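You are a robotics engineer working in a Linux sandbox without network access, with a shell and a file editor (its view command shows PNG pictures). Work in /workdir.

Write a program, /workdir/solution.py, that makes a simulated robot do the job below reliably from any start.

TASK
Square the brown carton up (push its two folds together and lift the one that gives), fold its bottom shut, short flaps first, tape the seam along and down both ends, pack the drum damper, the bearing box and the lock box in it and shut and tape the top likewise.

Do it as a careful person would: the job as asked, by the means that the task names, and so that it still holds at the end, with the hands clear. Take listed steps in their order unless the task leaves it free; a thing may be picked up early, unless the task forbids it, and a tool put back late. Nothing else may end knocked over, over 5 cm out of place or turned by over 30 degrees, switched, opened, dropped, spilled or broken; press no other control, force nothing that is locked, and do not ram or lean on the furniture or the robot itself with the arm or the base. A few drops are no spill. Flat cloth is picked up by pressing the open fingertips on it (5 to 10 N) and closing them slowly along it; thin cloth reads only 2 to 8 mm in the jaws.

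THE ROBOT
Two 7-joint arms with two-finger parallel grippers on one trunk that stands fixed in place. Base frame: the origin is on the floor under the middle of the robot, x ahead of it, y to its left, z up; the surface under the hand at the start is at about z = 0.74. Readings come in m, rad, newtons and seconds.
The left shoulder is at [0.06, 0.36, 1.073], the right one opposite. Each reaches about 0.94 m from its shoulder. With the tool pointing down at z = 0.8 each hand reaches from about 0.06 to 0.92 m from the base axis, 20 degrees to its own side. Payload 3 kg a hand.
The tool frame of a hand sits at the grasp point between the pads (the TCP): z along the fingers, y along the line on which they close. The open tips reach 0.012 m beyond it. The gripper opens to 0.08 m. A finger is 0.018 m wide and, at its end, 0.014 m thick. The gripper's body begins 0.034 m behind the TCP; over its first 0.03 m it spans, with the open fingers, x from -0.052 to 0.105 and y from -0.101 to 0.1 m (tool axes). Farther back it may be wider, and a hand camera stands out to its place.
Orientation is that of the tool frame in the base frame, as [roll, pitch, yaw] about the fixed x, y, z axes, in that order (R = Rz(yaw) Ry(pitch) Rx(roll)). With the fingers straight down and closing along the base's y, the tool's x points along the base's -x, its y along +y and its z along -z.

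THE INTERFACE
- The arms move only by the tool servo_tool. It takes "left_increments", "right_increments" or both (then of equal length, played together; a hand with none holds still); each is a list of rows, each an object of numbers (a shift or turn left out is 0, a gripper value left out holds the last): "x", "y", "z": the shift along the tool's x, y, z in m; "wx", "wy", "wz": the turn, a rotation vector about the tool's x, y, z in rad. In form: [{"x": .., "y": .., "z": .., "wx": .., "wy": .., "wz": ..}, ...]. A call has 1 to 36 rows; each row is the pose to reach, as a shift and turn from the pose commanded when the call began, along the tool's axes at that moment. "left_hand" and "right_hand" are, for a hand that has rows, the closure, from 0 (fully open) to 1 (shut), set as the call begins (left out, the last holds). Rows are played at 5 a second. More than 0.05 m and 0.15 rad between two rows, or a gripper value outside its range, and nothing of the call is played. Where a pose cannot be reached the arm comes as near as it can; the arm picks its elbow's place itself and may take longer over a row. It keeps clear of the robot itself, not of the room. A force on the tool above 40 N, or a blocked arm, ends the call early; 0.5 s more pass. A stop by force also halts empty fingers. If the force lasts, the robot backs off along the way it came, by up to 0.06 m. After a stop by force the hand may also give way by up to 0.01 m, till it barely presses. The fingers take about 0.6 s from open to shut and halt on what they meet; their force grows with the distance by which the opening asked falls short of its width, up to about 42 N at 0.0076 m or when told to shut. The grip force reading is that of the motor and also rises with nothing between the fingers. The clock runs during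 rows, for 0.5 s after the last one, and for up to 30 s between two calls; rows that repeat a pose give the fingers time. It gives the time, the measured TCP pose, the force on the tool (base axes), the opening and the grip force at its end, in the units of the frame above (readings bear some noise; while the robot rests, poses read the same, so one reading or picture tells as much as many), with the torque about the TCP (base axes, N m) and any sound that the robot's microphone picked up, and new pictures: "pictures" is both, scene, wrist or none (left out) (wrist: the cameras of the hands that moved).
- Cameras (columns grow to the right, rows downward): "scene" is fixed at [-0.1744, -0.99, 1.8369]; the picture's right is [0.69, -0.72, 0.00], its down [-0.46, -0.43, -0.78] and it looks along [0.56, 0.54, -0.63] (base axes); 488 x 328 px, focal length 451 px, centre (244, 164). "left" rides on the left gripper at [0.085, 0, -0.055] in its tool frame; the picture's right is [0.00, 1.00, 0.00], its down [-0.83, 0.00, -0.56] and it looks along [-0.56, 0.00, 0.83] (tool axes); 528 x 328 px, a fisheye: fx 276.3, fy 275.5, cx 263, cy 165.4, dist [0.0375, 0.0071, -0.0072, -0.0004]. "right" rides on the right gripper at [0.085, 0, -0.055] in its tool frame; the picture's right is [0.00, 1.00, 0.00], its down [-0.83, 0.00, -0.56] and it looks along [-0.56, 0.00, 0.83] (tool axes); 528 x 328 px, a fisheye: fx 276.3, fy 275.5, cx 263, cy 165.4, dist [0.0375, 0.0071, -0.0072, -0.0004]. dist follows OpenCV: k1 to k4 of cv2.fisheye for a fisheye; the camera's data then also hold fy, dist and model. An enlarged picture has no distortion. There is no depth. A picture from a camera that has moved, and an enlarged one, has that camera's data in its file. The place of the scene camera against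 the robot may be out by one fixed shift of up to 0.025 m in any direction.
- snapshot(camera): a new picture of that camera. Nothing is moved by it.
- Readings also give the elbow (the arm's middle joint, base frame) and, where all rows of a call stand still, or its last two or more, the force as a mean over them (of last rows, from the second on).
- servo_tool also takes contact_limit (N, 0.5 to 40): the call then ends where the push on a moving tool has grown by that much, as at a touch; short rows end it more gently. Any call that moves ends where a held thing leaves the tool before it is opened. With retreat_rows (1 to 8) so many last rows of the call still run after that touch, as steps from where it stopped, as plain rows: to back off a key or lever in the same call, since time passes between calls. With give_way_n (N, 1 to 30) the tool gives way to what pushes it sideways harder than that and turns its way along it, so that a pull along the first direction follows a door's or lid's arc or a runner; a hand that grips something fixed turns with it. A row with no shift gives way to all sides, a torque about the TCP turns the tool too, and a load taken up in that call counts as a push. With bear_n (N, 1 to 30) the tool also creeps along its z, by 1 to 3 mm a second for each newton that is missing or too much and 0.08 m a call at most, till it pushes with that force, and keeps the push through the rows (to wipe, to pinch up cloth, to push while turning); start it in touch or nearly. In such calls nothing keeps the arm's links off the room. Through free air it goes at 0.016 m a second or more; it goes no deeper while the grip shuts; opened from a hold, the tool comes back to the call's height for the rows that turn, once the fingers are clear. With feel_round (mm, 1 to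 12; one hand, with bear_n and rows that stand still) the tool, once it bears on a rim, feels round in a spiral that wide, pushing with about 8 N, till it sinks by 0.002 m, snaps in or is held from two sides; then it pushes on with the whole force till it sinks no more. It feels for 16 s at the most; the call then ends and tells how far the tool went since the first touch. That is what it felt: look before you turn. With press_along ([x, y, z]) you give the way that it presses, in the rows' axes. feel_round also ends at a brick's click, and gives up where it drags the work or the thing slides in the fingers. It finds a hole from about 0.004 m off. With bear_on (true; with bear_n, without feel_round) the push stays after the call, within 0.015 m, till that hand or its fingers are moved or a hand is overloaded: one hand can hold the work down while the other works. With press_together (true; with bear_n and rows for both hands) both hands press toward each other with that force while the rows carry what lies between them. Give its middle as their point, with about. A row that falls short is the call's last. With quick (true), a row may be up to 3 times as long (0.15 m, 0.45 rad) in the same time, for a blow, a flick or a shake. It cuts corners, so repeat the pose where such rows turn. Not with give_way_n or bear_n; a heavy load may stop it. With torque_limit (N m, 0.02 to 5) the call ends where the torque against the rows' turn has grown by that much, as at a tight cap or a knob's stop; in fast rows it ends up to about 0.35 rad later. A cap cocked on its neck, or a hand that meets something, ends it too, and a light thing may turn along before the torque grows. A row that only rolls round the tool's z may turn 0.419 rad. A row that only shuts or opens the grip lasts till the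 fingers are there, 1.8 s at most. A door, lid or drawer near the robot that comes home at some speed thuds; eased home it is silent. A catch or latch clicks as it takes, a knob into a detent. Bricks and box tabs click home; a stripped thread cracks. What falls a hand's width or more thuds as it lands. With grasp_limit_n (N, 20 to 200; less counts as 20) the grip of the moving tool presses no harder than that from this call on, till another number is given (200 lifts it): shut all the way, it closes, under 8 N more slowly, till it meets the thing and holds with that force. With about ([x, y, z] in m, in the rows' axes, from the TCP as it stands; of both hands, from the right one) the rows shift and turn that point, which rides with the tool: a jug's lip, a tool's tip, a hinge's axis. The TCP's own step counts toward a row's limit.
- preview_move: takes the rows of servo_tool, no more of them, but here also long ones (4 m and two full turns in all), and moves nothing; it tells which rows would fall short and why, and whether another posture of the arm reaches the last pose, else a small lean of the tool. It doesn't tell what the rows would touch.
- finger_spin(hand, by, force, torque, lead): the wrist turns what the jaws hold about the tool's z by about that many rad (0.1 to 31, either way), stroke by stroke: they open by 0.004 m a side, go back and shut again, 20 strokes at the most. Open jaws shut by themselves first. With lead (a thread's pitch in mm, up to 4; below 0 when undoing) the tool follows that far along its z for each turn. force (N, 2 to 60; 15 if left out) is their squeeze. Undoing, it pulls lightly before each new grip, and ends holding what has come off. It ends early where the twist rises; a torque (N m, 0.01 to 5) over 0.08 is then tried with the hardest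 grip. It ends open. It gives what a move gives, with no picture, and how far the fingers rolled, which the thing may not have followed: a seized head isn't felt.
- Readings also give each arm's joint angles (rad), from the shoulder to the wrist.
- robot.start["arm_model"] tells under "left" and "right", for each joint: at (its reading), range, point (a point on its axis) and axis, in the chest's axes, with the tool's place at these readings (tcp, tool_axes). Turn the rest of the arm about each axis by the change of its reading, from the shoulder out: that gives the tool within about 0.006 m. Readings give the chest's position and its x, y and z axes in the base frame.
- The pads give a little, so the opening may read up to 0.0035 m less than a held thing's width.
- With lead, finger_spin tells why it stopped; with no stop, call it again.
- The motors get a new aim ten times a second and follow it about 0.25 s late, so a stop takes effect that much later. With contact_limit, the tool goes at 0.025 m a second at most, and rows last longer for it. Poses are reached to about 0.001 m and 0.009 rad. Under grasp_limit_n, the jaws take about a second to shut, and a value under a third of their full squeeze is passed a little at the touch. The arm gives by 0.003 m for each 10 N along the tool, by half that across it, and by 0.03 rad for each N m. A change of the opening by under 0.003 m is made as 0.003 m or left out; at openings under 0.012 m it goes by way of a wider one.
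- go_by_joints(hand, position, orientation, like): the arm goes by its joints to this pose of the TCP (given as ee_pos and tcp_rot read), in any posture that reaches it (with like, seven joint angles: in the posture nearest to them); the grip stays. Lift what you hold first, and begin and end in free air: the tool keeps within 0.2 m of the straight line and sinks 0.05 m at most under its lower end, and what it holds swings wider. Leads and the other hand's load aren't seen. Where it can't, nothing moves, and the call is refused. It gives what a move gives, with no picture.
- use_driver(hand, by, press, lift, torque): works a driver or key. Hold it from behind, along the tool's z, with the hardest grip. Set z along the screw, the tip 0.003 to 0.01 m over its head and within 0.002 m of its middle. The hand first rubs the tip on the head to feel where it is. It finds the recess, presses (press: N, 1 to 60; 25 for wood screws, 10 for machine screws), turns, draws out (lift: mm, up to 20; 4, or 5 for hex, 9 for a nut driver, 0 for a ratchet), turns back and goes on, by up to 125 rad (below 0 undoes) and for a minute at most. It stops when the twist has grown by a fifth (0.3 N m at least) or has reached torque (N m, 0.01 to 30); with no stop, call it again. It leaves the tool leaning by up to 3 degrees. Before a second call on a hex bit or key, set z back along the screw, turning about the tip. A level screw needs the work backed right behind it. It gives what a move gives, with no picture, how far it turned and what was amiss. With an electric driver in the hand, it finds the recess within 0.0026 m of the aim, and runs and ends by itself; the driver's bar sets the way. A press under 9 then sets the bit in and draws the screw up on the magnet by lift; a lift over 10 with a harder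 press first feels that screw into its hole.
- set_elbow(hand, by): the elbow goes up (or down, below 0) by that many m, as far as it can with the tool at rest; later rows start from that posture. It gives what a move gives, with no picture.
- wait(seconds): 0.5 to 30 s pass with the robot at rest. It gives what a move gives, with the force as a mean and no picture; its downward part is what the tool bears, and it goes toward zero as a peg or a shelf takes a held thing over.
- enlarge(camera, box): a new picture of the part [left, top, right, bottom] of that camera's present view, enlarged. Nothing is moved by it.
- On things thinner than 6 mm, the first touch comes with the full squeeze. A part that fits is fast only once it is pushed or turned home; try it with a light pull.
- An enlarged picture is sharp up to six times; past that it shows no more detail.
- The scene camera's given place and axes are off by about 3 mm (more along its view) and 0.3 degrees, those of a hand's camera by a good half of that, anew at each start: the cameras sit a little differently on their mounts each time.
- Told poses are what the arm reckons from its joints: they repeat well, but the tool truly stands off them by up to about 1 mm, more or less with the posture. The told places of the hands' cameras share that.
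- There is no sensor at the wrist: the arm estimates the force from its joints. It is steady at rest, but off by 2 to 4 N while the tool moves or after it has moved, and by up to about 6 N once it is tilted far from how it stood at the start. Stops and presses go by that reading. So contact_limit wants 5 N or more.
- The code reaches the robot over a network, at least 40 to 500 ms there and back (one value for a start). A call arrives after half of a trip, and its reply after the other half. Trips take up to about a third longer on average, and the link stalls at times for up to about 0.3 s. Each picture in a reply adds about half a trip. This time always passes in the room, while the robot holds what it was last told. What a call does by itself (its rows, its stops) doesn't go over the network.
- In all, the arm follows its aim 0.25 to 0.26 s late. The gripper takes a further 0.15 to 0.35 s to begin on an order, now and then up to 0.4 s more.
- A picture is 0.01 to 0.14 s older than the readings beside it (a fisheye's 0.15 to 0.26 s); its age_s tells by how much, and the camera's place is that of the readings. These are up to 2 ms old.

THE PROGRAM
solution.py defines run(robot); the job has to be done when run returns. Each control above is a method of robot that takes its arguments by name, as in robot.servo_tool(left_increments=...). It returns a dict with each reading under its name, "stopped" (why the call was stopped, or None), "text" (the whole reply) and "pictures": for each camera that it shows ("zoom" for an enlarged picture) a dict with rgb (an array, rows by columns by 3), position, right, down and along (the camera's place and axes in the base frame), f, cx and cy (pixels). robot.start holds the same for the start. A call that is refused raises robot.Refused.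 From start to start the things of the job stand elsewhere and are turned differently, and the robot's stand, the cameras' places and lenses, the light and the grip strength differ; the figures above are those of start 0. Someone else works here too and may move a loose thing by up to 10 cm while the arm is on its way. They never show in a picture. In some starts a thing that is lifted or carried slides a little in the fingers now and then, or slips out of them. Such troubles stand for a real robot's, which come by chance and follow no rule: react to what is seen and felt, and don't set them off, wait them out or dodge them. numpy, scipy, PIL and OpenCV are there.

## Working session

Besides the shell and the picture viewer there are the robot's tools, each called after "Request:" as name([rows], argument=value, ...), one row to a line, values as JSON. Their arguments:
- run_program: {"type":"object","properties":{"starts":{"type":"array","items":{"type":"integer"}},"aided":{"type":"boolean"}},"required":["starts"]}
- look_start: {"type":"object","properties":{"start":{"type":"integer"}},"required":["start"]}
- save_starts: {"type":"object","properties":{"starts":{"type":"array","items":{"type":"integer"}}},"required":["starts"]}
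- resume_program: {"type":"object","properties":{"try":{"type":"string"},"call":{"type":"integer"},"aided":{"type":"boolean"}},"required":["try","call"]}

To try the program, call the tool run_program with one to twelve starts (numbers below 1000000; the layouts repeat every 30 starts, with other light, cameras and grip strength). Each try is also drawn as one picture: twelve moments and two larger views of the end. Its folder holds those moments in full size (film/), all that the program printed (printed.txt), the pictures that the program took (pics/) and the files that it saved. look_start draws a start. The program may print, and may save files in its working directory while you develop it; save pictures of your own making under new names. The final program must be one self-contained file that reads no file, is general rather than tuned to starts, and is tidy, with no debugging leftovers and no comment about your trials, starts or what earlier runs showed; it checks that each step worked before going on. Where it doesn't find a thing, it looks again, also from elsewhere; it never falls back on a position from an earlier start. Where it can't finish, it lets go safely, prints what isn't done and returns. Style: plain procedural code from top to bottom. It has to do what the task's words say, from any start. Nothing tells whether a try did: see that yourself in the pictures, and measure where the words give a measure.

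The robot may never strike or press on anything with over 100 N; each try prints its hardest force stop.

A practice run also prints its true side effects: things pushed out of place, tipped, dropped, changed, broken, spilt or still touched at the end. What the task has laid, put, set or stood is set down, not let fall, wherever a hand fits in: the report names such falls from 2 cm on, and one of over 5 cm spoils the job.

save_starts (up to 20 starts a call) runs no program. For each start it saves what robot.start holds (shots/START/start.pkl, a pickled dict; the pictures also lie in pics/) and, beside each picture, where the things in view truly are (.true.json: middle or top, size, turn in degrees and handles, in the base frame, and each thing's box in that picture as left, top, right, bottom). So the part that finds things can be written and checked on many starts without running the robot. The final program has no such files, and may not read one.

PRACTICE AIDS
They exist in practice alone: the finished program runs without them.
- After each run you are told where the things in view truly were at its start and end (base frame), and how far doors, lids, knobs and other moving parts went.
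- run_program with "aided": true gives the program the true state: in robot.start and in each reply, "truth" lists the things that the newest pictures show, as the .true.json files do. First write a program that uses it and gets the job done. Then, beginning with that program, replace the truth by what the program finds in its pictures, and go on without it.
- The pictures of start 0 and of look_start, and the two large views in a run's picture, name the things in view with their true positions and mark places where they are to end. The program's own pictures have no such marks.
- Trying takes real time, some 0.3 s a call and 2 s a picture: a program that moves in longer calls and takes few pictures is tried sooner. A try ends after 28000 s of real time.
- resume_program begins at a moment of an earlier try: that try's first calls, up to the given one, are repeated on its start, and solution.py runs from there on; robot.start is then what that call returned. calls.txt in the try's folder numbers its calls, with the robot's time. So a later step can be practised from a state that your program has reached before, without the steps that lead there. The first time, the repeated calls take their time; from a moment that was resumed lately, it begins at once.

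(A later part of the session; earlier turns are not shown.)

```bash
cd /workdir; sed -n 1,420p p3_job.py
```

```text
# ---------------------------------------------------------------- looking round

def survey():
    """Look over the table from above, and again from other places while something is missing."""
    lift_to(1.0)
    found = {}
    for x, y in ((0.55, 0.0), (0.6, 0.12), (0.55, -0.14)):
        travel(pose([x, y + 0.2, 1.1], downward(180)), pose([x, y - 0.36, 1.1], downward(180)), opening={hand: 0.08 for hand in HANDS})
        pictures = look()
        see_table(pictures)
        seen = {"carton": see_flat(pictures), "tape gun": see_gun(pictures), **{name: see_part(pictures, name) for name in PARTS}}
        found.update({name: thing for name, thing in seen.items() if thing is not None})
        if len(found) == len(seen):
            break
    must(len(found) == len(seen), "not found: " + ", ".join(name for name in seen if name not in found))
    S.flat, S.gun, S.parts = found["carton"], found["tape gun"], {name: found[name] for name in PARTS}
    S.spot = np.array([np.clip(S.edge + 0.115, 0.655, 0.67), np.clip(S.gun[1, 3] + 0.43, -0.08, -0.04)])


def viewing(hand, target, heading, tilt, distance):
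    """A tool pose whose camera looks at target, leaning back further where the arm needs it."""
    for lean in (tilt, 30, 45):
        axes = downward(heading, lean)
        T = pose(target - axes @ (CAMERA_PLACE + distance * CAMERA_VIEW), axes)
        if in_reach(hand, T):
            return T
    return pose(target - unit(target - shoulder(hand) * [1, 1, 0] - Z * target[2]) * 0.2 + Z * 0.26, downward(180))


def standing_by(hand, out=0.19):
    return pose([S.spot[0] - 0.04, S.spot[1] + out * SIDE[hand], 1.1], downward(90 * SIDE[hand], -10))


def stand_by(hands=HANDS):
    """Take the hands to where they are clear of the carton and look at it from both sides.

    After a stop under load the arm's aim may differ from S.aim; here, in free air, that shows and is taken out.
    """
    travel(**{hand: standing_by(hand) for hand in hands}, opening={hand: 0.08 for hand in hands}, rest=1)
    straighten(hands)
    for hand in hands:
        if apart(S.aim[hand], measured(hand))[0] > 0.002:
            S.aim[hand] = pose(measured(hand)[:3, 3], S.aim[hand][:3, :3])


def check_carton(trouble):
    """Measure the carton, which should be about where and as S.carton says."""
    stand_by()
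    for shift in ([-0.08, 0, 0.04], None):
        seen = see_carton(look(), S.carton)
        if seen is not None:
            S.carton = seen
            return seen
        must(shift is not None, trouble)
        go(*(shifted(S.aim[hand], shift) for hand in HANDS))


def rim():
    """The frame in the middle of the carton's upper opening, level with the long flaps' hinges."""
    return S.carton.pose @ pose([0, 0, WALL / 2])


# ---------------------------------------------------------------- the parts

PACKING_LEAN = 12


def hand_points(T, width):
    """Points on the outside of the hand at T, with the jaws that far open."""
    body = [(x, y, z) for x in (-0.02, 0.02) for y in np.linspace(-0.1, 0.1, 11) for z in (-0.034, -0.07, -0.11)]
    wrist = [(0.045 * cos(a), 0.045 * sin(a), z) for a in range(0, 360, 45) for z in (-0.11, -0.16, -0.21)]
    fingers = [(x, side * (width / 2 + y), z) for x in (-0.009, 0.009) for side in (-1, 1) for y, z in ((0.014, 0.012), (0.026, -0.025))]
    block, camera = corners((-0.053, -0.016, -0.08), (-0.03, 0.016, -0.043)), corners((0.08, -0.015, -0.084), (0.105, 0.015, -0.055))
    return at(T, np.vstack([body, wrist, fingers, block, camera]))


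def clearance(points, things):
    """The least distance from the points to the boxes round the things."""
    least = 1.0
    for thing in things:
        beyond = np.abs(at(inv(thing.pose), points) - Z * thing.size[2] / 2) - np.array(thing.size) / 2
        least = min(least, (np.linalg.norm(np.maximum(beyond, 0), axis=1) + np.minimum(beyond.max(axis=1), 0)).min())
    return least


def obstacles(name, standing):
    """The other parts and the carton: still flat, or standing on the work spot with its long flaps spread."""
    carton = SimpleNamespace(pose=S.flat, size=(WALL + 2 * FLAP, LENGTH + WIDTH, 2 * BOARD))
    if standing:
        carton = SimpleNamespace(pose=on_table(*S.spot), size=(LENGTH + 0.02, WIDTH + 2 * FLAP, WALL + FLAP))
    return [part for other, part in S.parts.items() if other != name] + [carton]


def on_end(part):
    return part.size[2] > 0.06


def grips(part, packing):
    """Tool poses for a part, in its own frame.

    The hand does not fit into the carton. So for packing a part is taken at one end with the hand
    leaning back: over the carton the hand leans forward, and the part's other end hangs down to the floor.
    A part that stands on its end is taken aslant, to be laid down. The last grips are askew, for a far
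    part that leaves the wrist no room: it turns into the jaws as they shut.
    """
    length, width, height = part.size
    if on_end(part):
        return [] if packing else [pose([0, 0, height - 0.015], downward(heading, -45)) for heading in (0, 90, 180, 270)]
    headings = (0, 90, 180, 270) if abs(length - width) < 0.002 else (0, 180)
    if packing:
        back, up = min(length / 2 - 0.006, 0.05), max(height - 0.007, 0.019)
        tilt = next((a for a in range(10, 42) if (length / 2 + back) * sin(a) + up * cos(a) > 0.063), 44) - PACKING_LEAN
        return [pose(axes=rot(Z, heading)) @ pose([-back, 0, up], downward(0, tilt)) for heading in (headings[:1] if part.name == DAMPER else headings)]
    middle, end = [-0.02 * (part.name == DAMPER), 0, max(height - 0.012, 0.02)], 0.03 if part.name == DAMPER else length / 2 - 0.008
    ways = [(0, 0, 0), (0, 0, 20), (0, 180, -20), (end / 2, 0, 25), (end / 2, 180, -25), (end, 0, 25), (end, 180, -25), (end, 0, 38)]
    ways += [(end, 180, -33), (end, 15, 38), (end, -15, 38)]
    return [pose(middle, rot(Z, heading)) @ pose([-back, 0, 0], downward(camera, tilt)) for back, camera, tilt in ways for heading in headings]


def opening_for(part):
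    return min(part.size[1] + 0.022, 0.08)


def best_grip(hand, part, packing, things):
    """The first of the grips within reach that has enough room round it, or the roomiest, and that room."""
    ways = grips(part, packing)
    ways = ([grip for grip in ways if in_reach(hand, part.pose @ grip)]
            or [grip for grip in ways if not packing and in_reach(hand, part.pose @ grip, 0.714)])
    rated = [(grip, min(clearance(hand_points(part.pose @ grip, opening_for(part)), things), 0.012)) for grip in ways]
    return max(rated, key=lambda pair: pair[1], default=(None, -0.03))


def footprint(part, margin=0.0):
    x, y = np.array(part.size[:2]) / 2 + margin
    return at(part.pose, [(a, b, 0.005) for a in np.linspace(-x, x, 7) for b in (-y, 0, y)])


def is_ready(part):
    """Whether the part lies left of where the carton is worked on, and so that it can be taken for packing."""
    return footprint(part)[:, 1].min() > S.spot[1] + 0.2 and best_grip("left", part, True, obstacles(part.name, True))[1] > 0.005


def free_place(hand, part, grip, standing):
    """The best place for the part to wait at; if the hand reaches none, one from which the left hand can take it on."""
    things, rated = obstacles(part.name, standing), []
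    for x in np.arange(S.edge + 0.06, 0.86, 0.03):
        for y in np.arange(S.spot[1] + 0.12, 0.5, 0.03):
            for yaw in (0, 45, 90):
                there = SimpleNamespace(name=part.name, size=part.size, pose=on_table(x, y, yaw))
                if is_table(footprint(there, 0.025)) and in_reach(hand, there.pose @ grip):
                    room = min(clearance(footprint(there), things) / 4, clearance(hand_points(there.pose @ grip, opening_for(part)), things), 0.012)
                    if room > 0.003:
                        rated.append((is_ready(there), room - 0.01 * np.hypot(x - 0.72, y - 0.3) - 1e-5 * yaw, there.pose))
    must(rated, f"there is no free place for the {part.name}")
    return max(rated, key=lambda entry: entry[:2])[2]


def search_part(name):
    """Look for a part all over the table."""
    lift_to(1.0)
    stand_by(["right"])
    for x, y, heading in ((0.55, 0.2, 180), (0.62, 0.36, 180), (0.62, 0.1, 90), (0.5, 0.05, 180)):
        travel(pose([x, y, 1.1], downward(heading)), opening={"left": 0.08})
        part = see_part(look(), name)
        if part is not None:
            S.parts[name] = part
            return
    raise NotDone(f"the {name} is not to be seen")


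def pick_up(hand, name, packing, standing):
    """Take a part, after a close look. Returns False if that has to be planned anew."""
    part = S.parts[name]
    grip = best_grip(hand, part, packing, obstacles(name, standing))[0]
    must(grip is not None, f"the {name} is out of reach")
    view = viewing(hand, part.pose[:3, 3], heading_of(hand, part.pose @ grip), 20, 0.26)
    if standing:
        travel(**{hand: raised(view, max(0, 0.99 - view[2, 3]))})
    travel(**{hand: view}, opening={hand: 0.08})
    straighten([hand])
    seen = see_part(look([hand]), name, part)
    if seen is None:
        search_part(name)
        return False
    S.parts[name] = seen
    distance, angle = apart(seen.pose, part.pose)
    if distance > 0.02 or angle > 12 or seen.size != part.size:
        return False
    T = seen.pose @ grip
    down = (move(**{hand: way_to(hand, raised(T, 0.09)) + [raised(T, 0.04)]}, opening={hand: opening_for(part)})
            and move(**{hand: T}, step=0.01, rest=1, contact_limit=12))
    held = set_jaws(hand, 0) if down else 0
    length, (width, height) = PARTS[name][0], sorted(PARTS[name][1:], key=lambda side: abs(side - held))
    if abs(width - held) < 0.006:
        grip = pose(grip[:3, 3], rot(Z, -wrap(bearing_of(grip[:3, 1]), 90)) @ grip[:3, :3])
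        grip = pose([0.015 - length / 2, 0, height / 2], downward(0, 45)) if on_end(seen) else grip
        seen.size = (length, width, height)
        S.held = SimpleNamespace(hand=hand, part=seen, grip=grip)
        return True
    set_jaws(hand, opening_for(part))
    search_part(name)
    return False


def still_held():
    if S.held is not None and (jaws(S.held.hand) < S.held.part.size[1] - 0.008 or "left the tool" in S.reply["text"]):
        S.held = None
    return S.held is not None


def set_down(place, height):
    """Carry the held part to a place at that height above it and lower it till it stands on the table."""
    hand, part, T = S.held.hand, S.held.part, place @ S.held.grip
    start = raised(S.aim[hand], max(0.03, T[2, 3] + height - S.aim[hand][2, 3]))
    there = move(**{hand: [start] + way_to(hand, raised(T, height), start)}, rest=1) and move(**{hand: raised(T, 0.015)})
    if still_held():
        must(there, f"the {part.name} could not be carried to its place")
        move(**{hand: raised(T, -0.001)}, step=0.003, rest=1, contact_limit=8)
    if still_held():
        set_jaws(hand, opening_for(part))
        part.pose, S.held = place, None
        lift_to(TABLE + max(height, 0.14), [hand])
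    else:
        search_part(part.name)


def make_ready(name, standing):
    """Move a part till it is ready; the right hand fetches what lies too far off for the left."""
    for _ in range(7):
        part = S.parts[name]
        if is_ready(part):
            return
        hand = "right" if best_grip("left", part, False, obstacles(name, standing))[0] is None else "left"
        other = HANDS[hand == "left"]
        travel(**{other: standing_by(other, 0.36)})
        if pick_up(hand, name, False, standing):
            set_down(free_place(hand, S.held.part, S.held.grip, standing), 0.055)
    raise NotDone(f"the {name} could not be moved aside")


def clear_work_spot():
    for name in sorted(PARTS, key=lambda name: S.parts[name].pose[1, 3]):
        make_ready(name, False)


# ---------------------------------------------------------------- squaring the carton up

def find_flat_carton():
    lift_to(0.95)
    for shift in ([0, 0, 0], [-0.06, 0, 0.03], [0.03, -0.1, 0]):
        travel(*(shifted(standing_by(hand, 0.2), np.add(shift, [0, -0.1, 0])) for hand in HANDS), opening={hand: 0.08 for hand in HANDS})
        straighten()
        S.flat = see_flat(look())
        if S.flat is not None:
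            return
    raise NotDone("the flat carton is not to be seen")


def pressing(hand, places):
    """Poses with shut fingers on the places, the wrist leaning toward the shoulder as far as the reach needs."""
    toward = unit(np.cross(Z, shoulder(hand) - places[0]))
    for lean in range(0, 30, 5):
        axes = rot(toward, lean) @ downward(90 * SIDE[hand])
        low = 0.009 * abs(axes[2, 0]) + 0.014 * abs(axes[2, 1])
        poses = [pose(place + Z * low, axes) @ pose([0, 0, -0.012]) for place in places]
        if all(in_reach(hand, raised(T, 0.06)) for T in poses):
            break
    return poses


def slide_flat_carton():
    """Press both hands on the flat carton and slide it to the work spot."""
    goal = on_table(S.spot[0], S.spot[1] - WIDTH / 2)
    for attempt in range(5):
        find_flat_carton()
        distance, angle = apart(S.flat, goal)
        if distance < 0.015 and angle < 4:
            return
        path = [blend(S.flat, goal, s) for s in np.linspace(0, 1, 9)]
        ways = {hand: pressing(hand, [at(T, [-0.035, 0.12 * SIDE[hand], 2 * BOARD]) for T in path]) for hand in HANDS}
        travel(**{hand: raised(ways[hand][0], 0.06) for hand in HANDS}, opening={hand: 0 for hand in HANDS})
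        if move(**{hand: raised(ways[hand][0], 0.012) for hand in HANDS}, step=0.02):
            depth = 0.003 + 0.001 * attempt
            if move(**{hand: raised(ways[hand][0], -depth) for hand in HANDS}, step=0.004, rest=2):
                move(**{hand: [raised(T, -depth) for T in ways[hand]] for hand in HANDS}, step=0.012, rest=2)
        move(*(raised(S.aim[hand], 0.03) for hand in HANDS), step=0.015)
    raise NotDone("the flat carton could not be slid to the work spot")


def lift_fold(heights, squeeze):
    """Push the folds together and lift the right one, then bend the walls past square so that they spring back to it."""
    fold = S.flat @ pose([0, (LENGTH + WIDTH) / 2, 0])
    level = {hand: 0.0 for hand in HANDS}

    def tip(hand, y, z, tilt):
        return fold @ fingertip([0, y, z + level[hand]], downward(90 * SIDE[hand], -tilt), -1)

    def beside(out, left, right):
        return tip("left", out, left, 9), tip("right", -LENGTH - WIDTH - out, right, 12)

    def on_arc(angles, push):
        """The left hand stops the near wall; the right one carries the far fold round its wall's hinge."""
        ways = [], []
        for angle in angles:
            inward = np.interp(angle, (10, 18, 28, 40, 80), (push, push - 0.004, 0.004, 0.002, 0.001))
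            radius = WIDTH - np.interp(angle, (70, 85), (0, 0.003))
            back = max(0, 0.036 - 0.065 * cos(angle) / sin(angle))
            ways[0].append(tip("left", back - inward, heights[0], 9))
            ways[1].append(tip("right", inward - LENGTH - radius * cos(angle), 0.004 + radius * sin(angle), np.interp(angle, (30, 90), (12, 24))))
        return ways

    def pushing():
        return (reading("left", "contact_force") - reading("right", "contact_force")) @ fold[:3, 1] / 2

    travel(*beside(0.015, 0.08, 0.08), opening={hand: 0.04 for hand in HANDS})
    go(*beside(0.012, 0.007, 0.008), step=0.015, rest=1)
    move(*beside(0.012, 0.001, 0.002), step=0.001, rest=3)
    for hand, low in zip(HANDS, (0.0028, 0.0037)):
        level[hand] = float(np.clip(at(measured(hand), [-0.008, 0, 0.012])[2] - TABLE - low, -0.002, 0.002))
    go(*beside(0.008, *heights), step=0.004, rest=1)
    opened = move(*beside(-0.008, *heights), step=0.004, rest=1) and move(*on_arc([10], squeeze), step=0.008, rest=2) and pushing() > 6
    opened = opened and move(*on_arc([18, 28], squeeze), step=0.008, rest=2) and pushing() < 20
    if not opened:
        move(*beside(-0.006, *heights), step=0.006)
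        move(*beside(0.015, *heights), step=0.006)
        return False
    go(*on_arc(range(40, 101, 10), squeeze), step=0.008, turn=3.5, rest=1)
    go([shifted(S.aim["left"], [0, 0.03, 0.01]), shifted(S.aim["left"], [0, 0.07, 0.15])])
    move(right=on_arc([110, 120, 128, 134], squeeze)[1], step=0.008, rest=30)
    go(right=on_arc([125, 115, 105, 95, 85, 75], squeeze)[1], step=0.01)
    go(right=shifted(S.aim["right"], [0, -0.04, 0.05]), step=0.02)
    lying = fold @ pose([0, -LENGTH / 2, WIDTH / 2 + BOARD], np.column_stack([Y, -Z, -X]))
    S.carton = SimpleNamespace(pose=lying, shear=0.05, short=0, long=[0, 0], lower=0)
    return True


def square_up():
    for heights, squeeze in (((0.0046, 0.0098), 0.012), ((0.0042, 0.009), 0.015), ((0.0052, 0.0106), 0.015), ((0.0038, 0.0082), 0.017)):
        slide_flat_carton()
        if lift_fold(heights, squeeze):
            must(abs(check_carton("the carton did not open").shear) < 0.3, "the carton does not stay square")
            return
    raise NotDone("the carton's folds do not give")


# ---------------------------------------------------------------- turning the carton

def lowest(C):
    return min(at(C, panel)[:, 2].min() for panel in panels(S.carton))


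def quarter_turn(hold, trouble):
    """Clamp the carton between the hands at hold (in its frame) and tip its top away from the robot."""
    C = S.carton.pose
    axis = np.argmax(np.abs(C[1, :3]))
    across = C[:3, axis] * np.sign(C[1, axis])
    half = (LENGTH, WIDTH)[axis] / 2 + BOARD
    start = pose(at(C, hold), rot(Z, bearing_of(across) - 90))
    carried = inv(start) @ C

    def clamp(frames, gap):
        return {hand: [T @ pose(axes=rot(Y, -38)) @ fingertip([0, SIDE[hand] * (half + gap), 0], downward(90 * SIDE[hand], -46), -1)
                       for T in frames] for hand in HANDS}

    path = []
    for s in np.linspace(0, 1, 13):
        T = blend(start, pose([*S.spot, 0]), s) @ pose(axes=rot(Y, 90 * s))
        path.append(raised(T, TABLE + 0.012 - lowest(T @ carried)))
    end = raised(path[-1], -0.012)
    above = clamp([raised(start, 0.09)], 0.06)
    travel(**{hand: above[hand][0] for hand in HANDS}, opening={hand: 0.045 for hand in HANDS})
    go(**clamp([start], 0.02))
    go(**clamp([start], -0.005), step=0.005, rest=2)
    go(**clamp(path, -0.005), step=0.02, rest=1)
    move(**clamp([raised(end, -0.002)], -0.005), step=0.004, rest=2)
    go(**clamp([end], 0.025), step=0.01)
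    go(**clamp([raised(end, 0.1) @ pose(axes=rot(Y, -45))], 0.06))
    S.carton.pose = end @ carried
    check_carton(trouble)


def carry_by_flap(goal):
    """Pinch the upright long flap on the carton's -y side with the right hand and slide the carton's rim to goal."""
    start, pinch = rim(), pose([0, -(WIDTH + BOARD) / 2, 0.064], downward(180))
    travel(right=raised(start @ pinch, 0.05), opening={"right": 0.04})
    go(right=start @ pinch, step=0.02)
    must(0.001 < set_jaws("right", 0) < 0.008, "the fingers missed the long flap")
    move(right=[raised(blend(start, goal, s), 0.001) @ pinch for s in np.linspace(0, 1, 10)] + [goal @ pinch], step=0.015, turn=6, rest=1)
    reached = S.aim["right"] @ inv(pinch)
    S.carton.pose = pose([*reached[:2, 3], S.carton.pose[2, 3]], rot(Z, bearing_of(reached[:3, 0])))
    set_jaws("right", 0.04)
    go(right=raised(S.aim["right"], 0.05))


def bring_to_spot(trouble):
    """Have the standing carton on the work spot with its length pointing away from the robot."""
    for _ in range(3):
        goal = pose([*S.spot, rim()[2, 3]])
        distance, angle = apart(rim(), goal)
        if distance < 0.015 and angle < 4:
            return
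        carry_by_flap(goal)
        check_carton(trouble)
    raise NotDone(trouble)


def turn_upright():
    """Two quarter turns take the carton from its open end onto its taped one."""
    quarter_turn([0, 0, 0.005], "the carton did not come to stand on its end")
    quarter_turn([0, 0, -0.022], "the carton did not come to stand on its bottom")
    S.carton = SimpleNamespace(pose=S.carton.pose @ pose(axes=rot(Y, 180)), shear=-S.carton.shear, short=0, long=[0, 0], lower=90)
    bring_to_spot("the upright carton could not be brought to the work spot")


# ---------------------------------------------------------------- the flaps

def on_flap(out, half, angle, radius):
    """The point on the outer face of the flap hinged at out * half, and that face's normal. 0 is upright, 90 shut."""
    along, normal = Z * cos(angle) - out * sin(angle), out * cos(angle) + Z * sin(angle)
    return out * half + along * radius + normal * BOARD, normal
```

```bash
cd /workdir; sed -n 420,904p p3_job.py
```

```text
    return out * half + along * radius + normal * BOARD, normal


def crease_short_flaps():
    """Bend both short flaps far in, so that they rest more than half shut. The carton's length lies across.

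    The hands push along one line, since the carton, open at both ends, would otherwise be sheared flat.
    """
    def tips(angles, out=0.0, up=0.0):
        ways = [], []
        for hand, way in zip(HANDS, ways):
            axes = rot(Y, 38 * SIDE[hand]) @ downward(90)
            for angle in angles:
                place, normal = on_flap(SIDE[hand] * X, LENGTH / 2, angle, np.interp(angle, (0, 60), (0.055, 0.04)))
                place = place + normal * (out + 0.012 * abs(normal @ axes[:, 1])) + [0, 0.03, up - BOARD]
                way.append(rim() @ pose(place, axes) @ pose([0, 0, -0.012]))
        return ways

    travel(*(way[0] for way in tips([0], 0.04, 0.05)), opening={hand: 0 for hand in HANDS})
    go(*tips([0], 0.012), step=0.02)
    go(*tips([0, 20, 40, 60, 80, 100, 115, 125]), step=0.008, rest=10)
    go(*tips([110, 90, 70, 55]), step=0.015)
    go(*tips([55], 0.07, 0.04))
    S.carton.short = 65


def press_short_flaps():
    """Hold both creased short flaps down with the right hand's open fingers."""
    hold = rim() @ pose([0, -0.042, 0.011], downward(-90))
    travel(right=raised(hold, 0.1), opening={"right": 0.08})
    go(right=raised(hold, 0.045))
    go(right=hold, step=0.008, rest=2)


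def fold_short_flaps():
    """Fold both short flaps in at once; the right hand is left holding them down.

    It straddles the far flap and pulls it down, while the left hand pushes the near one
    a little ahead, so that the right hand's free finger lands on it.
    """
    def holder(angle, out=0.0):
        place = on_flap(X, LENGTH / 2, angle, 0.06)[0] - BOARD * Z
        return rim() @ pose(place + [out - 0.04, -0.045, 0], downward(-90, -6)) @ pose([0, 0, -0.012])

    def pusher(angle, out=0.0):
        place = on_flap(-X, LENGTH / 2, angle, 0.056)[0] - BOARD * Z
        lean, behind = rot(Y, -15), np.interp(angle, (75, 90), (0.054, 0.04))
        return rim() @ pose(place + [-out, 0.045, 0] - lean @ X * behind, lean @ downward(90, -5)) @ pose([0, 0, -0.012])

    travel(raised(pusher(0, 0.018), 0.06), raised(holder(0, 0.018), 0.06), opening={hand: 0.08 for hand in HANDS})
    go(pusher(0, 0.018), holder(0, 0.018), step=0.02)
    S.carton.short = 45
    go([pusher(a) for a in (0, 15, 35, 55, 72, 85, 90, 90)], [holder(a) for a in (0, 15, 30, 40, 50, 62, 75, 90)], step=0.006, rest=2)
    go([shifted(S.aim["left"], [-0.012, 0.005, 0.025]), shifted(S.aim["left"], [-0.04, 0.07, 0.1])], step=0.025)


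def at_long_flap(hand, angle):
    """The pose in which the hand's fingertips bear on the long flap of its side."""
    place, normal = on_flap(SIDE[hand] * Y, WIDTH / 2, angle, np.interp(angle, (-78, 0, 45), (0.055, 0.064, 0.048)))
    axes = downward(90 * SIDE[hand], np.interp(angle, (-78, 0, 45, 90), (-75, -60, -60, -47)))
    return rim() @ pose(place + normal * 0.008 * abs(normal @ axes[:, 0]), axes) @ pose([0, 0, -0.012])


def at_flap_edge(hand, angle):
    """The pose in which the fingers' ends bear on the long flap's edge, so that they also press the carton down."""
    corner = on_flap(SIDE[hand] * Y, WIDTH / 2, angle, FLAP - 0.003)[0]
    return rim() @ pose(corner, downward(90 * SIDE[hand], np.interp(angle, (15, 45), (-35, -47)))) @ pose([0.001, 0, -0.012])


def fold_long_flap(hand, along):
    """Fold the long flap on the hand's side shut from where it rests, that far along it, and keep it down."""
    rest, S.carton.long[HANDS.index(hand)] = S.carton.long[HANDS.index(hand)], 45
    if -20 < rest < 40:
        path = [at_flap_edge(hand, a) for a in np.linspace(rest - 5, 45, 8)] + [at_long_flap(hand, a) for a in (65, 78, 90)]
        before = path[0] @ pose([0, 0, -0.015])
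    else:
        path = [at_long_flap(hand, a) for a in np.linspace(max(rest - 15, -80), 90, 12)]
        before = shifted(path[0], [0, 0.04 * SIDE[hand], 0.015])
    before, *path = (shifted(T, rim()[:3, 0] * along) for T in [before] + path)
    travel(**{hand: shifted(before, [0, 0.02 * SIDE[hand], rim()[2, 3] + 0.14 - before[2, 3]])}, opening={hand: 0.064})
    go(**{hand: before}, step=0.025)
    go(**{hand: path}, step=0.006, rest=2)


def bear_down(at_height):
    """Lower the left hand from just over the shut flaps till it presses on them, and return that push."""
    free = reading("left", "contact_force")[2]
    for z in np.arange(-0.002, -0.0105, -0.001):
        go(at_height(z), step=0.008, rest=2)
        push = reading("left", "contact_force")[2] - free
        if push > 8.5:
            break
    return push


def fold_long_flaps():
    """Fold the long flaps over the short ones; the left hand is left holding both, a finger on either side of the seam."""
    def across_seam(z, y=0.0):
        return rim() @ fingertip([-0.07, y, z], downward(180, -40), 1)

    fold_long_flap("left", 0)
    lift_to(rim()[2, 3] + 0.13, ["right"])
    fold_long_flap("right", 0.05)
    go([at_long_flap("left", a) for a in (75, 60, 45, 30, 15)], step=0.02)
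    go(shifted(S.aim["left"], [-0.04, 0.04, 0.05]))
    travel(across_seam(0.1, 0.03), opening={"left": 0.08})
    go([across_seam(0.058, 0.024), across_seam(0.032)], step=0.012, contact_limit=20)
    go(across_seam(0.022), rest=3, opening={"left": 0.052})
    must(bear_down(across_seam) < 25, "the long flaps do not lie shut under the hand")
    go(right=[shifted(S.aim["right"], [0, -0.01, 0.03]), shifted(S.aim["right"], [0, -0.14, 0.14])])
    S.carton.short, S.carton.long = 90, [90, 90]


def fold_shut(hold_short_flaps):
    """Have the right hand hold the short flaps down, unless a long flap lies over them already, and fold the long ones."""
    for _ in range(3):
        try:
            if max(S.carton.long) < 25:
                hold_short_flaps()
            fold_long_flaps()
            return
        except NotDone as trouble:
            print(f"Folding the flaps anew: {trouble}.")
            back_off()
            check_carton("the carton was upset while its flaps were folded")
    raise NotDone("the flaps could not be folded shut")


def shut_bottom():
    crease_short_flaps()
    must(check_carton("the carton was upset while its bottom was folded").short > 50, "the short bottom flaps did not fold")
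    bring_to_spot("the carton could not be turned round")
    fold_shut(press_short_flaps)


def spread_long_flaps():
    """Bend both long top flaps outward, so that the hand gets down to the rim."""
    def inside(angles, up=0.0):
        ways = []
        for hand in HANDS:
            out, axes = SIDE[hand] * Y, downward(90 * SIDE[hand], -12)
            places = [on_flap(out, WIDTH / 2, -angle, 0.052) for angle in angles]
            ways.append([rim() @ pose(place - normal * (BOARD + 0.008 * abs(normal @ axes[:, 0])) + up * Z, axes) @ pose([0, 0, -0.012])
                         for place, normal in places])
        return ways

    travel(*(way[0] for way in inside([-14], 0.05)), opening={hand: 0.064 for hand in HANDS})
    go(*inside([-14]), step=0.02)
    go(*inside([0, 15, 30, 45, 60, 75, 90, 105, 120, 130]), step=0.008, rest=6)
    go(*inside([110, 90, 70, 55]), step=0.012)
    go(*(raised(S.aim[hand], 0.07) for hand in HANDS))
    S.carton.long = [-70, -70]
    must(max(check_carton("the top flaps did not spread").long) < -45, "the top flaps did not spread")


# ---------------------------------------------------------------- packing

# Where the hand lets each part go, in the rim's frame: x, y and its camera's heading.
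BERTHS = {DAMPER: (-0.04, -0.027, -9), BEARING: (0.055, 0.012, 180), LOCK: (-0.056, 0.016, 0)}


def lower_into_carton(part):
    """Carry the held part over the carton and down till the hand meets the rim. Returns whether it got that low."""
    x, y, heading = BERTHS[part.name]
    for side, height in ((1, 0.17), (-1, 0.06)):
        T = rim() @ pose([x, y * side, -0.03], downward(heading * side, -PACKING_LEAN))
        start = raised(S.aim["left"], T[2, 3] + height - S.aim["left"][2, 3])
        if not move([start] + way_to("left", raised(T, height), start) + [raised(T, 0.06)], step=0.03, rest=1):
            return False
        move(T, step=0.006, rest=1, contact_limit=15)
        middle = at(measured("left") @ inv(S.held.grip), Z * part.size[2] / 2)
        if middle[2] - part.size[2] / 2 < TABLE + 2 * BOARD + 0.043:
            return True
    return False


def pack(name):
    for _ in range(8):
        make_ready(name, True)
        if not pick_up("left", name, True, True):
            continue
        part = S.held.part
        if lower_into_carton(part) and still_held():
            set_jaws("left", part.size[1] + 0.008)
            S.held = None
        lift_to(rim()[2, 3] + 0.14, ["left"])
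        if still_held():
            set_down(part.pose, 0.24)
        check_carton("the carton was upset while it was packed")
        if see_inside(look(), name):
            del S.parts[name]
            return
        search_part(name)
    raise NotDone(f"the {name} could not be packed")


# ---------------------------------------------------------------- taping

# The tool pose in the gun's frame. The hand leans over the handle, so that the heavy nose has no room to sink.
GUN_HOLD = pose(GUN_GRIP, downward(180, -20))


def find_gun():
    """Look at the tape gun from close by until it is seen twice in one place."""
    for attempt in range(7):
        heading = 180 + np.clip(bearing_of(S.gun[:3, 0]), -30, 30)
        travel(right=viewing("right", S.gun[:3, 3], heading, 0, 0.34), opening={"right": 0.08})
        straighten(["right"])
        seen = see_gun(look(["right"]))
        if seen is None:
            travel(right=pose([0.52 + 0.06 * (attempt % 2), -0.3 - 0.05 * attempt, 1.12], downward(180)))
            seen = see_gun(look(["right"]))
            S.gun = S.gun if seen is None else seen
            continue
        distance, angle = apart(seen, S.gun)
        S.gun = seen
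        if distance < 0.02 and angle < 10:
            return
    raise NotDone("the tape gun is not to be seen lying on its side")


def grip_gun(grip):
    T = S.gun @ grip
    down = (move(right=way_to("right", raised(T, 0.1)) + [raised(T, 0.04)], opening={"right": 0.048})
            and move(right=T, step=0.01, rest=1, contact_limit=12))
    S.gun_in_hand = down and abs(set_jaws("right", 0) - GUN_HANDLE) < 0.004
    if not S.gun_in_hand:
        release_gun()
    return S.gun_in_hand


def release_gun():
    set_jaws("right", 0.048)
    S.gun_in_hand = False
    lift_to(max(S.aim["right"][2, 3] + 0.05, TABLE + 0.2), ["right"])


def gun_held():
    S.gun_in_hand = S.gun_in_hand and jaws("right") > GUN_HANDLE - 0.008 and reading("right", "gripper_force") > 5
    return S.gun_in_hand


def slide_gun_home():
    """Slide a gun that has fallen toward its place, as far as the wrist can turn it."""
    for share in (1, 0.75, 0.5, 0.25):
        there = blend(S.gun, S.gun_home, share)
        for grip in (GUN_HOLD, pose(GUN_GRIP, downward(180, 5)), pose(GUN_GRIP, downward(0, 15)), pose(GUN_GRIP, downward(0, -5))):
            turn = heading_of("right", there @ grip) - heading_of("right", S.gun @ grip)
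            if in_reach("right", S.gun @ grip) and in_reach("right", there @ grip) and abs(turn) < 181:
                if grip_gun(grip):
                    move(right=[raised(blend(S.gun, there, s), 0.003) @ grip for s in np.linspace(0, 1, 9)] + [there @ grip], step=0.02, rest=1)
                    release_gun()
                    S.gun = there
                return
    raise NotDone("the tape gun lies out of reach")


def take_gun():
    for _ in range(7):
        find_gun()
        S.gun_home = S.gun if S.gun_home is None else S.gun_home
        if apart(S.gun, S.gun_home)[1] > 45:
            slide_gun_home()
        elif grip_gun(GUN_HOLD):
            return
    raise NotDone("the tape gun could not be taken")


def put_gun_back():
    """Lay the gun, held flat, where it lay at first, and see to it if it has left the fingers on the way."""
    T = S.gun_home @ pose(GUN_ROLLER) @ S.roller
    if gun_held():
        move(right=[raised(T, 0.035), raised(T, 0.015)], step=0.03, rest=1)
    if gun_held():
        move(right=raised(T, -0.001), step=0.002, rest=1, contact_limit=9)
    release_gun()
    for _ in range(5):
        find_gun()
        distance, angle = apart(S.gun, S.gun_home)
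        if distance < 0.02 and angle < 12:
            return
        slide_gun_home()
    raise NotDone("the tape gun could not be put back")


def gun_at(x, z, lean, y=0.0):
    """The tool pose with the roller's axle at x, y, z from the middle of the seam and the handle leaning toward the robot."""
    return S.seam @ pose([x, y, z], rot(Y, -lean) @ np.column_stack([-Z, X, -Y])) @ S.roller


def roller_place(T):
    return at(inv(S.seam) @ T @ inv(S.roller), [0, 0, 0])


def beside_carton():
    """Tool poses low over the table, from the gun held flat to its hanging with the roller down."""
    low = TABLE + 0.055 - S.seam[2, 3]
    flat, hanging = S.seam @ pose([0.16, -0.33, low + 0.01]), gun_at(0.14, low, 6, -0.23) @ inv(S.roller)
    return [raised(blend(flat, hanging, s), 0.015 * sin(180 * s)) @ S.roller for s in np.linspace(0, 1, 7)]


def bring_gun():
    """Carry the gun behind the carton's far end. Returns whether it still sits in the hand as it was taken."""
    S.seam, S.roller = rim() @ pose([0, 0, BOARD / 2]), pose(-GUN_ROLLER) @ GUN_HOLD
    lane = beside_carton()
    for path in ([raised(S.aim["right"], 0.035)] + lane + [shifted(lane[-1], S.seam[:3, 1] * 0.23)], [gun_at(0.132, -WALL / 2, 7)]):
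        there = move(right=path, step=0.03, turn=7, rest=2)
        if not gun_held():
            return False
        slid = see_slide(look(["right"])[0])
        S.roller = pose([-slid, 0, 0]) @ S.roller
        if slid or not there:
            return False
    return True


def withdraw_gun():
    """Take the gun off the carton, from wherever the roller is, and hold it flat beside it."""
    x, y, z = roller_place(S.aim["right"])
    if abs(y) < 0.1:
        clear = x + np.clip(x, -0.02, 0.01), z + (0.04 if z > -0.02 else 0.008), np.interp(x, (-0.1, 0.02), (38, 3))
        move(right=gun_at(*clear, y), step=0.01, turn=5)
        move(right=gun_at(*clear, -0.16), step=0.02)
    if gun_held() and S.aim["right"][2, 2] > -0.6:
        move(right=beside_carton()[::-1], step=0.03, turn=7)


def lay_tape():
    """Roll a strip up the far end, along the seam and down the near end, while the left hand holds the flaps shut.

    On the ends the roller's pressure is told by its lag behind the aim and by the handle prying the jaws open,
    on the seam by the force reading.
    The tape is heard to rip off the roll as it is laid, and to snap where it is cut.
    """
    def lag():
        return roller_place(measured("right"))[0] - roller_place(S.aim["right"])[0]

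    def from_side(z):
        return S.seam @ fingertip([0.02, 0.055, z], downward(90, -45), 1)

    def roll(path, step=0.004):
        go(right=path, step=step, turn=3.5, rest=2)
        must(gun_held() and jaws("right") < handle + 0.0027, "the roller is caught")
        return S.sounds

    def allow_for_twist(x):
        """Reckon with the gun's nose having sunk in the jaws, and with the roller's aim being at x."""
        S.roller = pose(S.roller[:3, 3], rot(Z, 2800 * (jaws("right") - handle)) @ GUN_HOLD[:3, :3])
        S.seam = S.seam @ pose([roller_place(S.aim["right"])[0] - x, 0, 0])

    leg, handle, slack, weight, start, strip = -WALL / 2, jaws("right"), lag(), reading("right", "contact_force")[2], [], []
    for x in (0.116, 0.113, 0.113, 0.113):
        start += roll(gun_at(x, leg, 7))
        lack = 0.1187 - x - (lag() - slack) - 6 * (jaws("right") - handle)
        S.seam = S.seam @ pose([-np.clip(lack, -0.005, 0.005), 0, 0])
        if x < 0.115 and abs(lack) < 0.0015:
            break
    for x in (0.11, 0.106, 0.102, 0.098, 0.094):
        start += roll([gun_at(x + 0.002, leg + 0.002, 7), gun_at(x, leg + 0.01, 7)], 0.005)
        if start[-1:] == ["rip"]:
            break
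    must(start[-1:] == ["rip"], "the tape does not stick")
    strip += roll(gun_at(x - 0.003, -0.01, 17))
    for z in np.arange(0.008, 0.04, 0.003):
        strip += roll(gun_at(0.112, z, 10))
        if lag() - slack < 0.0025:
            break
    S.roller = pose([0.008 - z, 0, 0]) @ S.roller
    strip += roll([gun_at(0.111, 0.019, 3), gun_at(0.099, 0.019, 3)])
    for x, tries in ((0.099, 6), (0.08, 2), (0.055, 2), (0.02, 1)):
        for _ in range(tries):
            strip += roll(gun_at(x, 0.0115, 3), 0.005)
            lack = 10 - (reading("right", "contact_force")[2] - weight)
            if abs(lack) < 3:
                break
            S.roller = pose([np.clip(lack * 0.00018, -0.002, 0.002), 0, 0]) @ S.roller
    go([shifted(S.aim["left"], [-0.01, 0, 0.025]), shifted(S.aim["left"], [-0.02, 0.08, 0.05])], step=0.02)
    go([S.seam @ pose([-0.07, 0.14, 0.08], downward(150)), S.seam @ pose([-0.02, 0.13, 0.07], downward(95, -10)), from_side(0.02)], opening={"left": 0.064})
    bear_down(from_side)
    for part in np.split(np.linspace(0, 1, 12), 2):
        strip += roll([gun_at(0.02 - 0.12 * s, 0.0115 - 0.0015 * s, 3 + 32 * s) for s in part], 0.006)
    strip += roll([gun_at(-0.112, 0.011, 40), gun_at(-0.124, 0.007, 48), gun_at(-0.128, -0.003, 54), gun_at(-0.128, -0.012, 60)])
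    strip += roll([gun_at(-0.127, -0.012, 75), gun_at(-0.124, -0.012, 75)])
    slack = lag()
    for x in np.arange(-0.121, -0.097, 0.002):
        strip += roll(gun_at(x, -0.012, 75))
        if "rip" in S.sounds or slack - lag() > 0.003 or jaws("right") > handle + 0.0007:
            break
    allow_for_twist(-0.12)
    strip += roll(gun_at(-0.1175, leg + 0.016, 75))
    must("snap" not in strip and strip.count("rip") > 7, "the strip broke on the way")
    allow_for_twist(-0.118)
    end = roll(gun_at(-0.1165, leg, 75))
    allow_for_twist(-0.117)
    for x, lean in ((-0.1185, 42), (-0.1175, 38), (-0.116, 36), (-0.114, 36), (-0.112, 36)):
        end += roll(gun_at(x, leg, lean), 0.005)
        if end[-1:] == ["snap"]:
            return
    raise NotDone("the blade did not cut the tape")


def check_tape():
    """Look at the seam from both sides and at both ends of the carton. Returns whether the tape lies all along."""
    pictures = look()
    for hand, end in zip(HANDS, (-1, 1)):
        view = rim() @ pose([0.145 * end, 0, 0.07], downward(90 - 90 * end, 8 * end))
        travel(**{hand: raised(view, 0.05)})
        go(**{hand: view})
        pictures += look([hand])
        stand_by([hand])
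    return see_tape(pictures)


def tape_seam(which):
    S.gun_home, holding = None, S.aim["left"]
    for _ in range(7):
        take_gun()
        if not bring_gun():
            withdraw_gun()
            put_gun_back()
            continue
        try:
            go(holding, step=0.003, rest=1)
            lay_tape()
            whole = True
        except NotDone as trouble:
            print(f"Taping the {which} anew: {trouble}.")
            whole = False
        withdraw_gun()
        go([raised(S.aim["left"], 0.08), shifted(S.aim["left"], [-0.02, 0.1, 0.15])], step=0.03)
        put_gun_back()
        shut = min(check_carton(f"the carton was upset while its {which} was taped").long) > 65
        if whole and shut and check_tape():
            S.carton.short, S.carton.long = 90, [90, 90]
            return
        fold_shut(press_short_flaps)
        holding = S.aim["left"]
    raise NotDone(f"the tape does not hold the {which} shut")


# ---------------------------------------------------------------- the job

def let_go():
    """Put down what is held and take the hands away."""
    back_off()
    try:
        if gun_held():
            withdraw_gun()
            put_gun_back()
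        if still_held():
            set_down(S.held.part.pose, 0.24)
    except NotDone as trouble:
        print(f"While letting go: {trouble}.")
    move(opening={hand: 0.08 for hand in HANDS}, rest=4)
    lift_to(1.05)


STEPS = (
    ("finding the things", survey),
    ("clearing a place to work on", clear_work_spot),
    ("squaring the carton up", square_up),
    ("standing it bottom up", lambda: quarter_turn([0, -0.01, 0], "the carton did not come to stand bottom up")),
    ("folding the bottom shut", shut_bottom),
    ("taping the bottom", lambda: tape_seam("bottom")),
    ("turning the carton upright", turn_upright),
    ("spreading the top flaps", spread_long_flaps),
    ("packing the drum damper", lambda: pack(DAMPER)),
    ("packing the bearing box", lambda: pack(BEARING)),
    ("packing the lock box", lambda: pack(LOCK)),
    ("folding the top shut", lambda: fold_shut(fold_short_flaps)),
    ("taping the top", lambda: tape_seam("top")),
)


def run(robot):
    S.robot, S.reply, S.sounds, S.held, S.gun_in_hand = robot, robot.start, [], None, False
    S.aim = {hand: measured(hand) for hand in HANDS}
    for number, (_, step) in enumerate(STEPS):
        try:
            step()
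        except (NotDone, robot.Refused) as trouble:
            print(f"Stopped: {trouble}. Not done: " + "; ".join(name for name, _ in STEPS[number:]) + ".")
            let_go()
            return
    print("The carton is packed and taped at the bottom and the top.")
```

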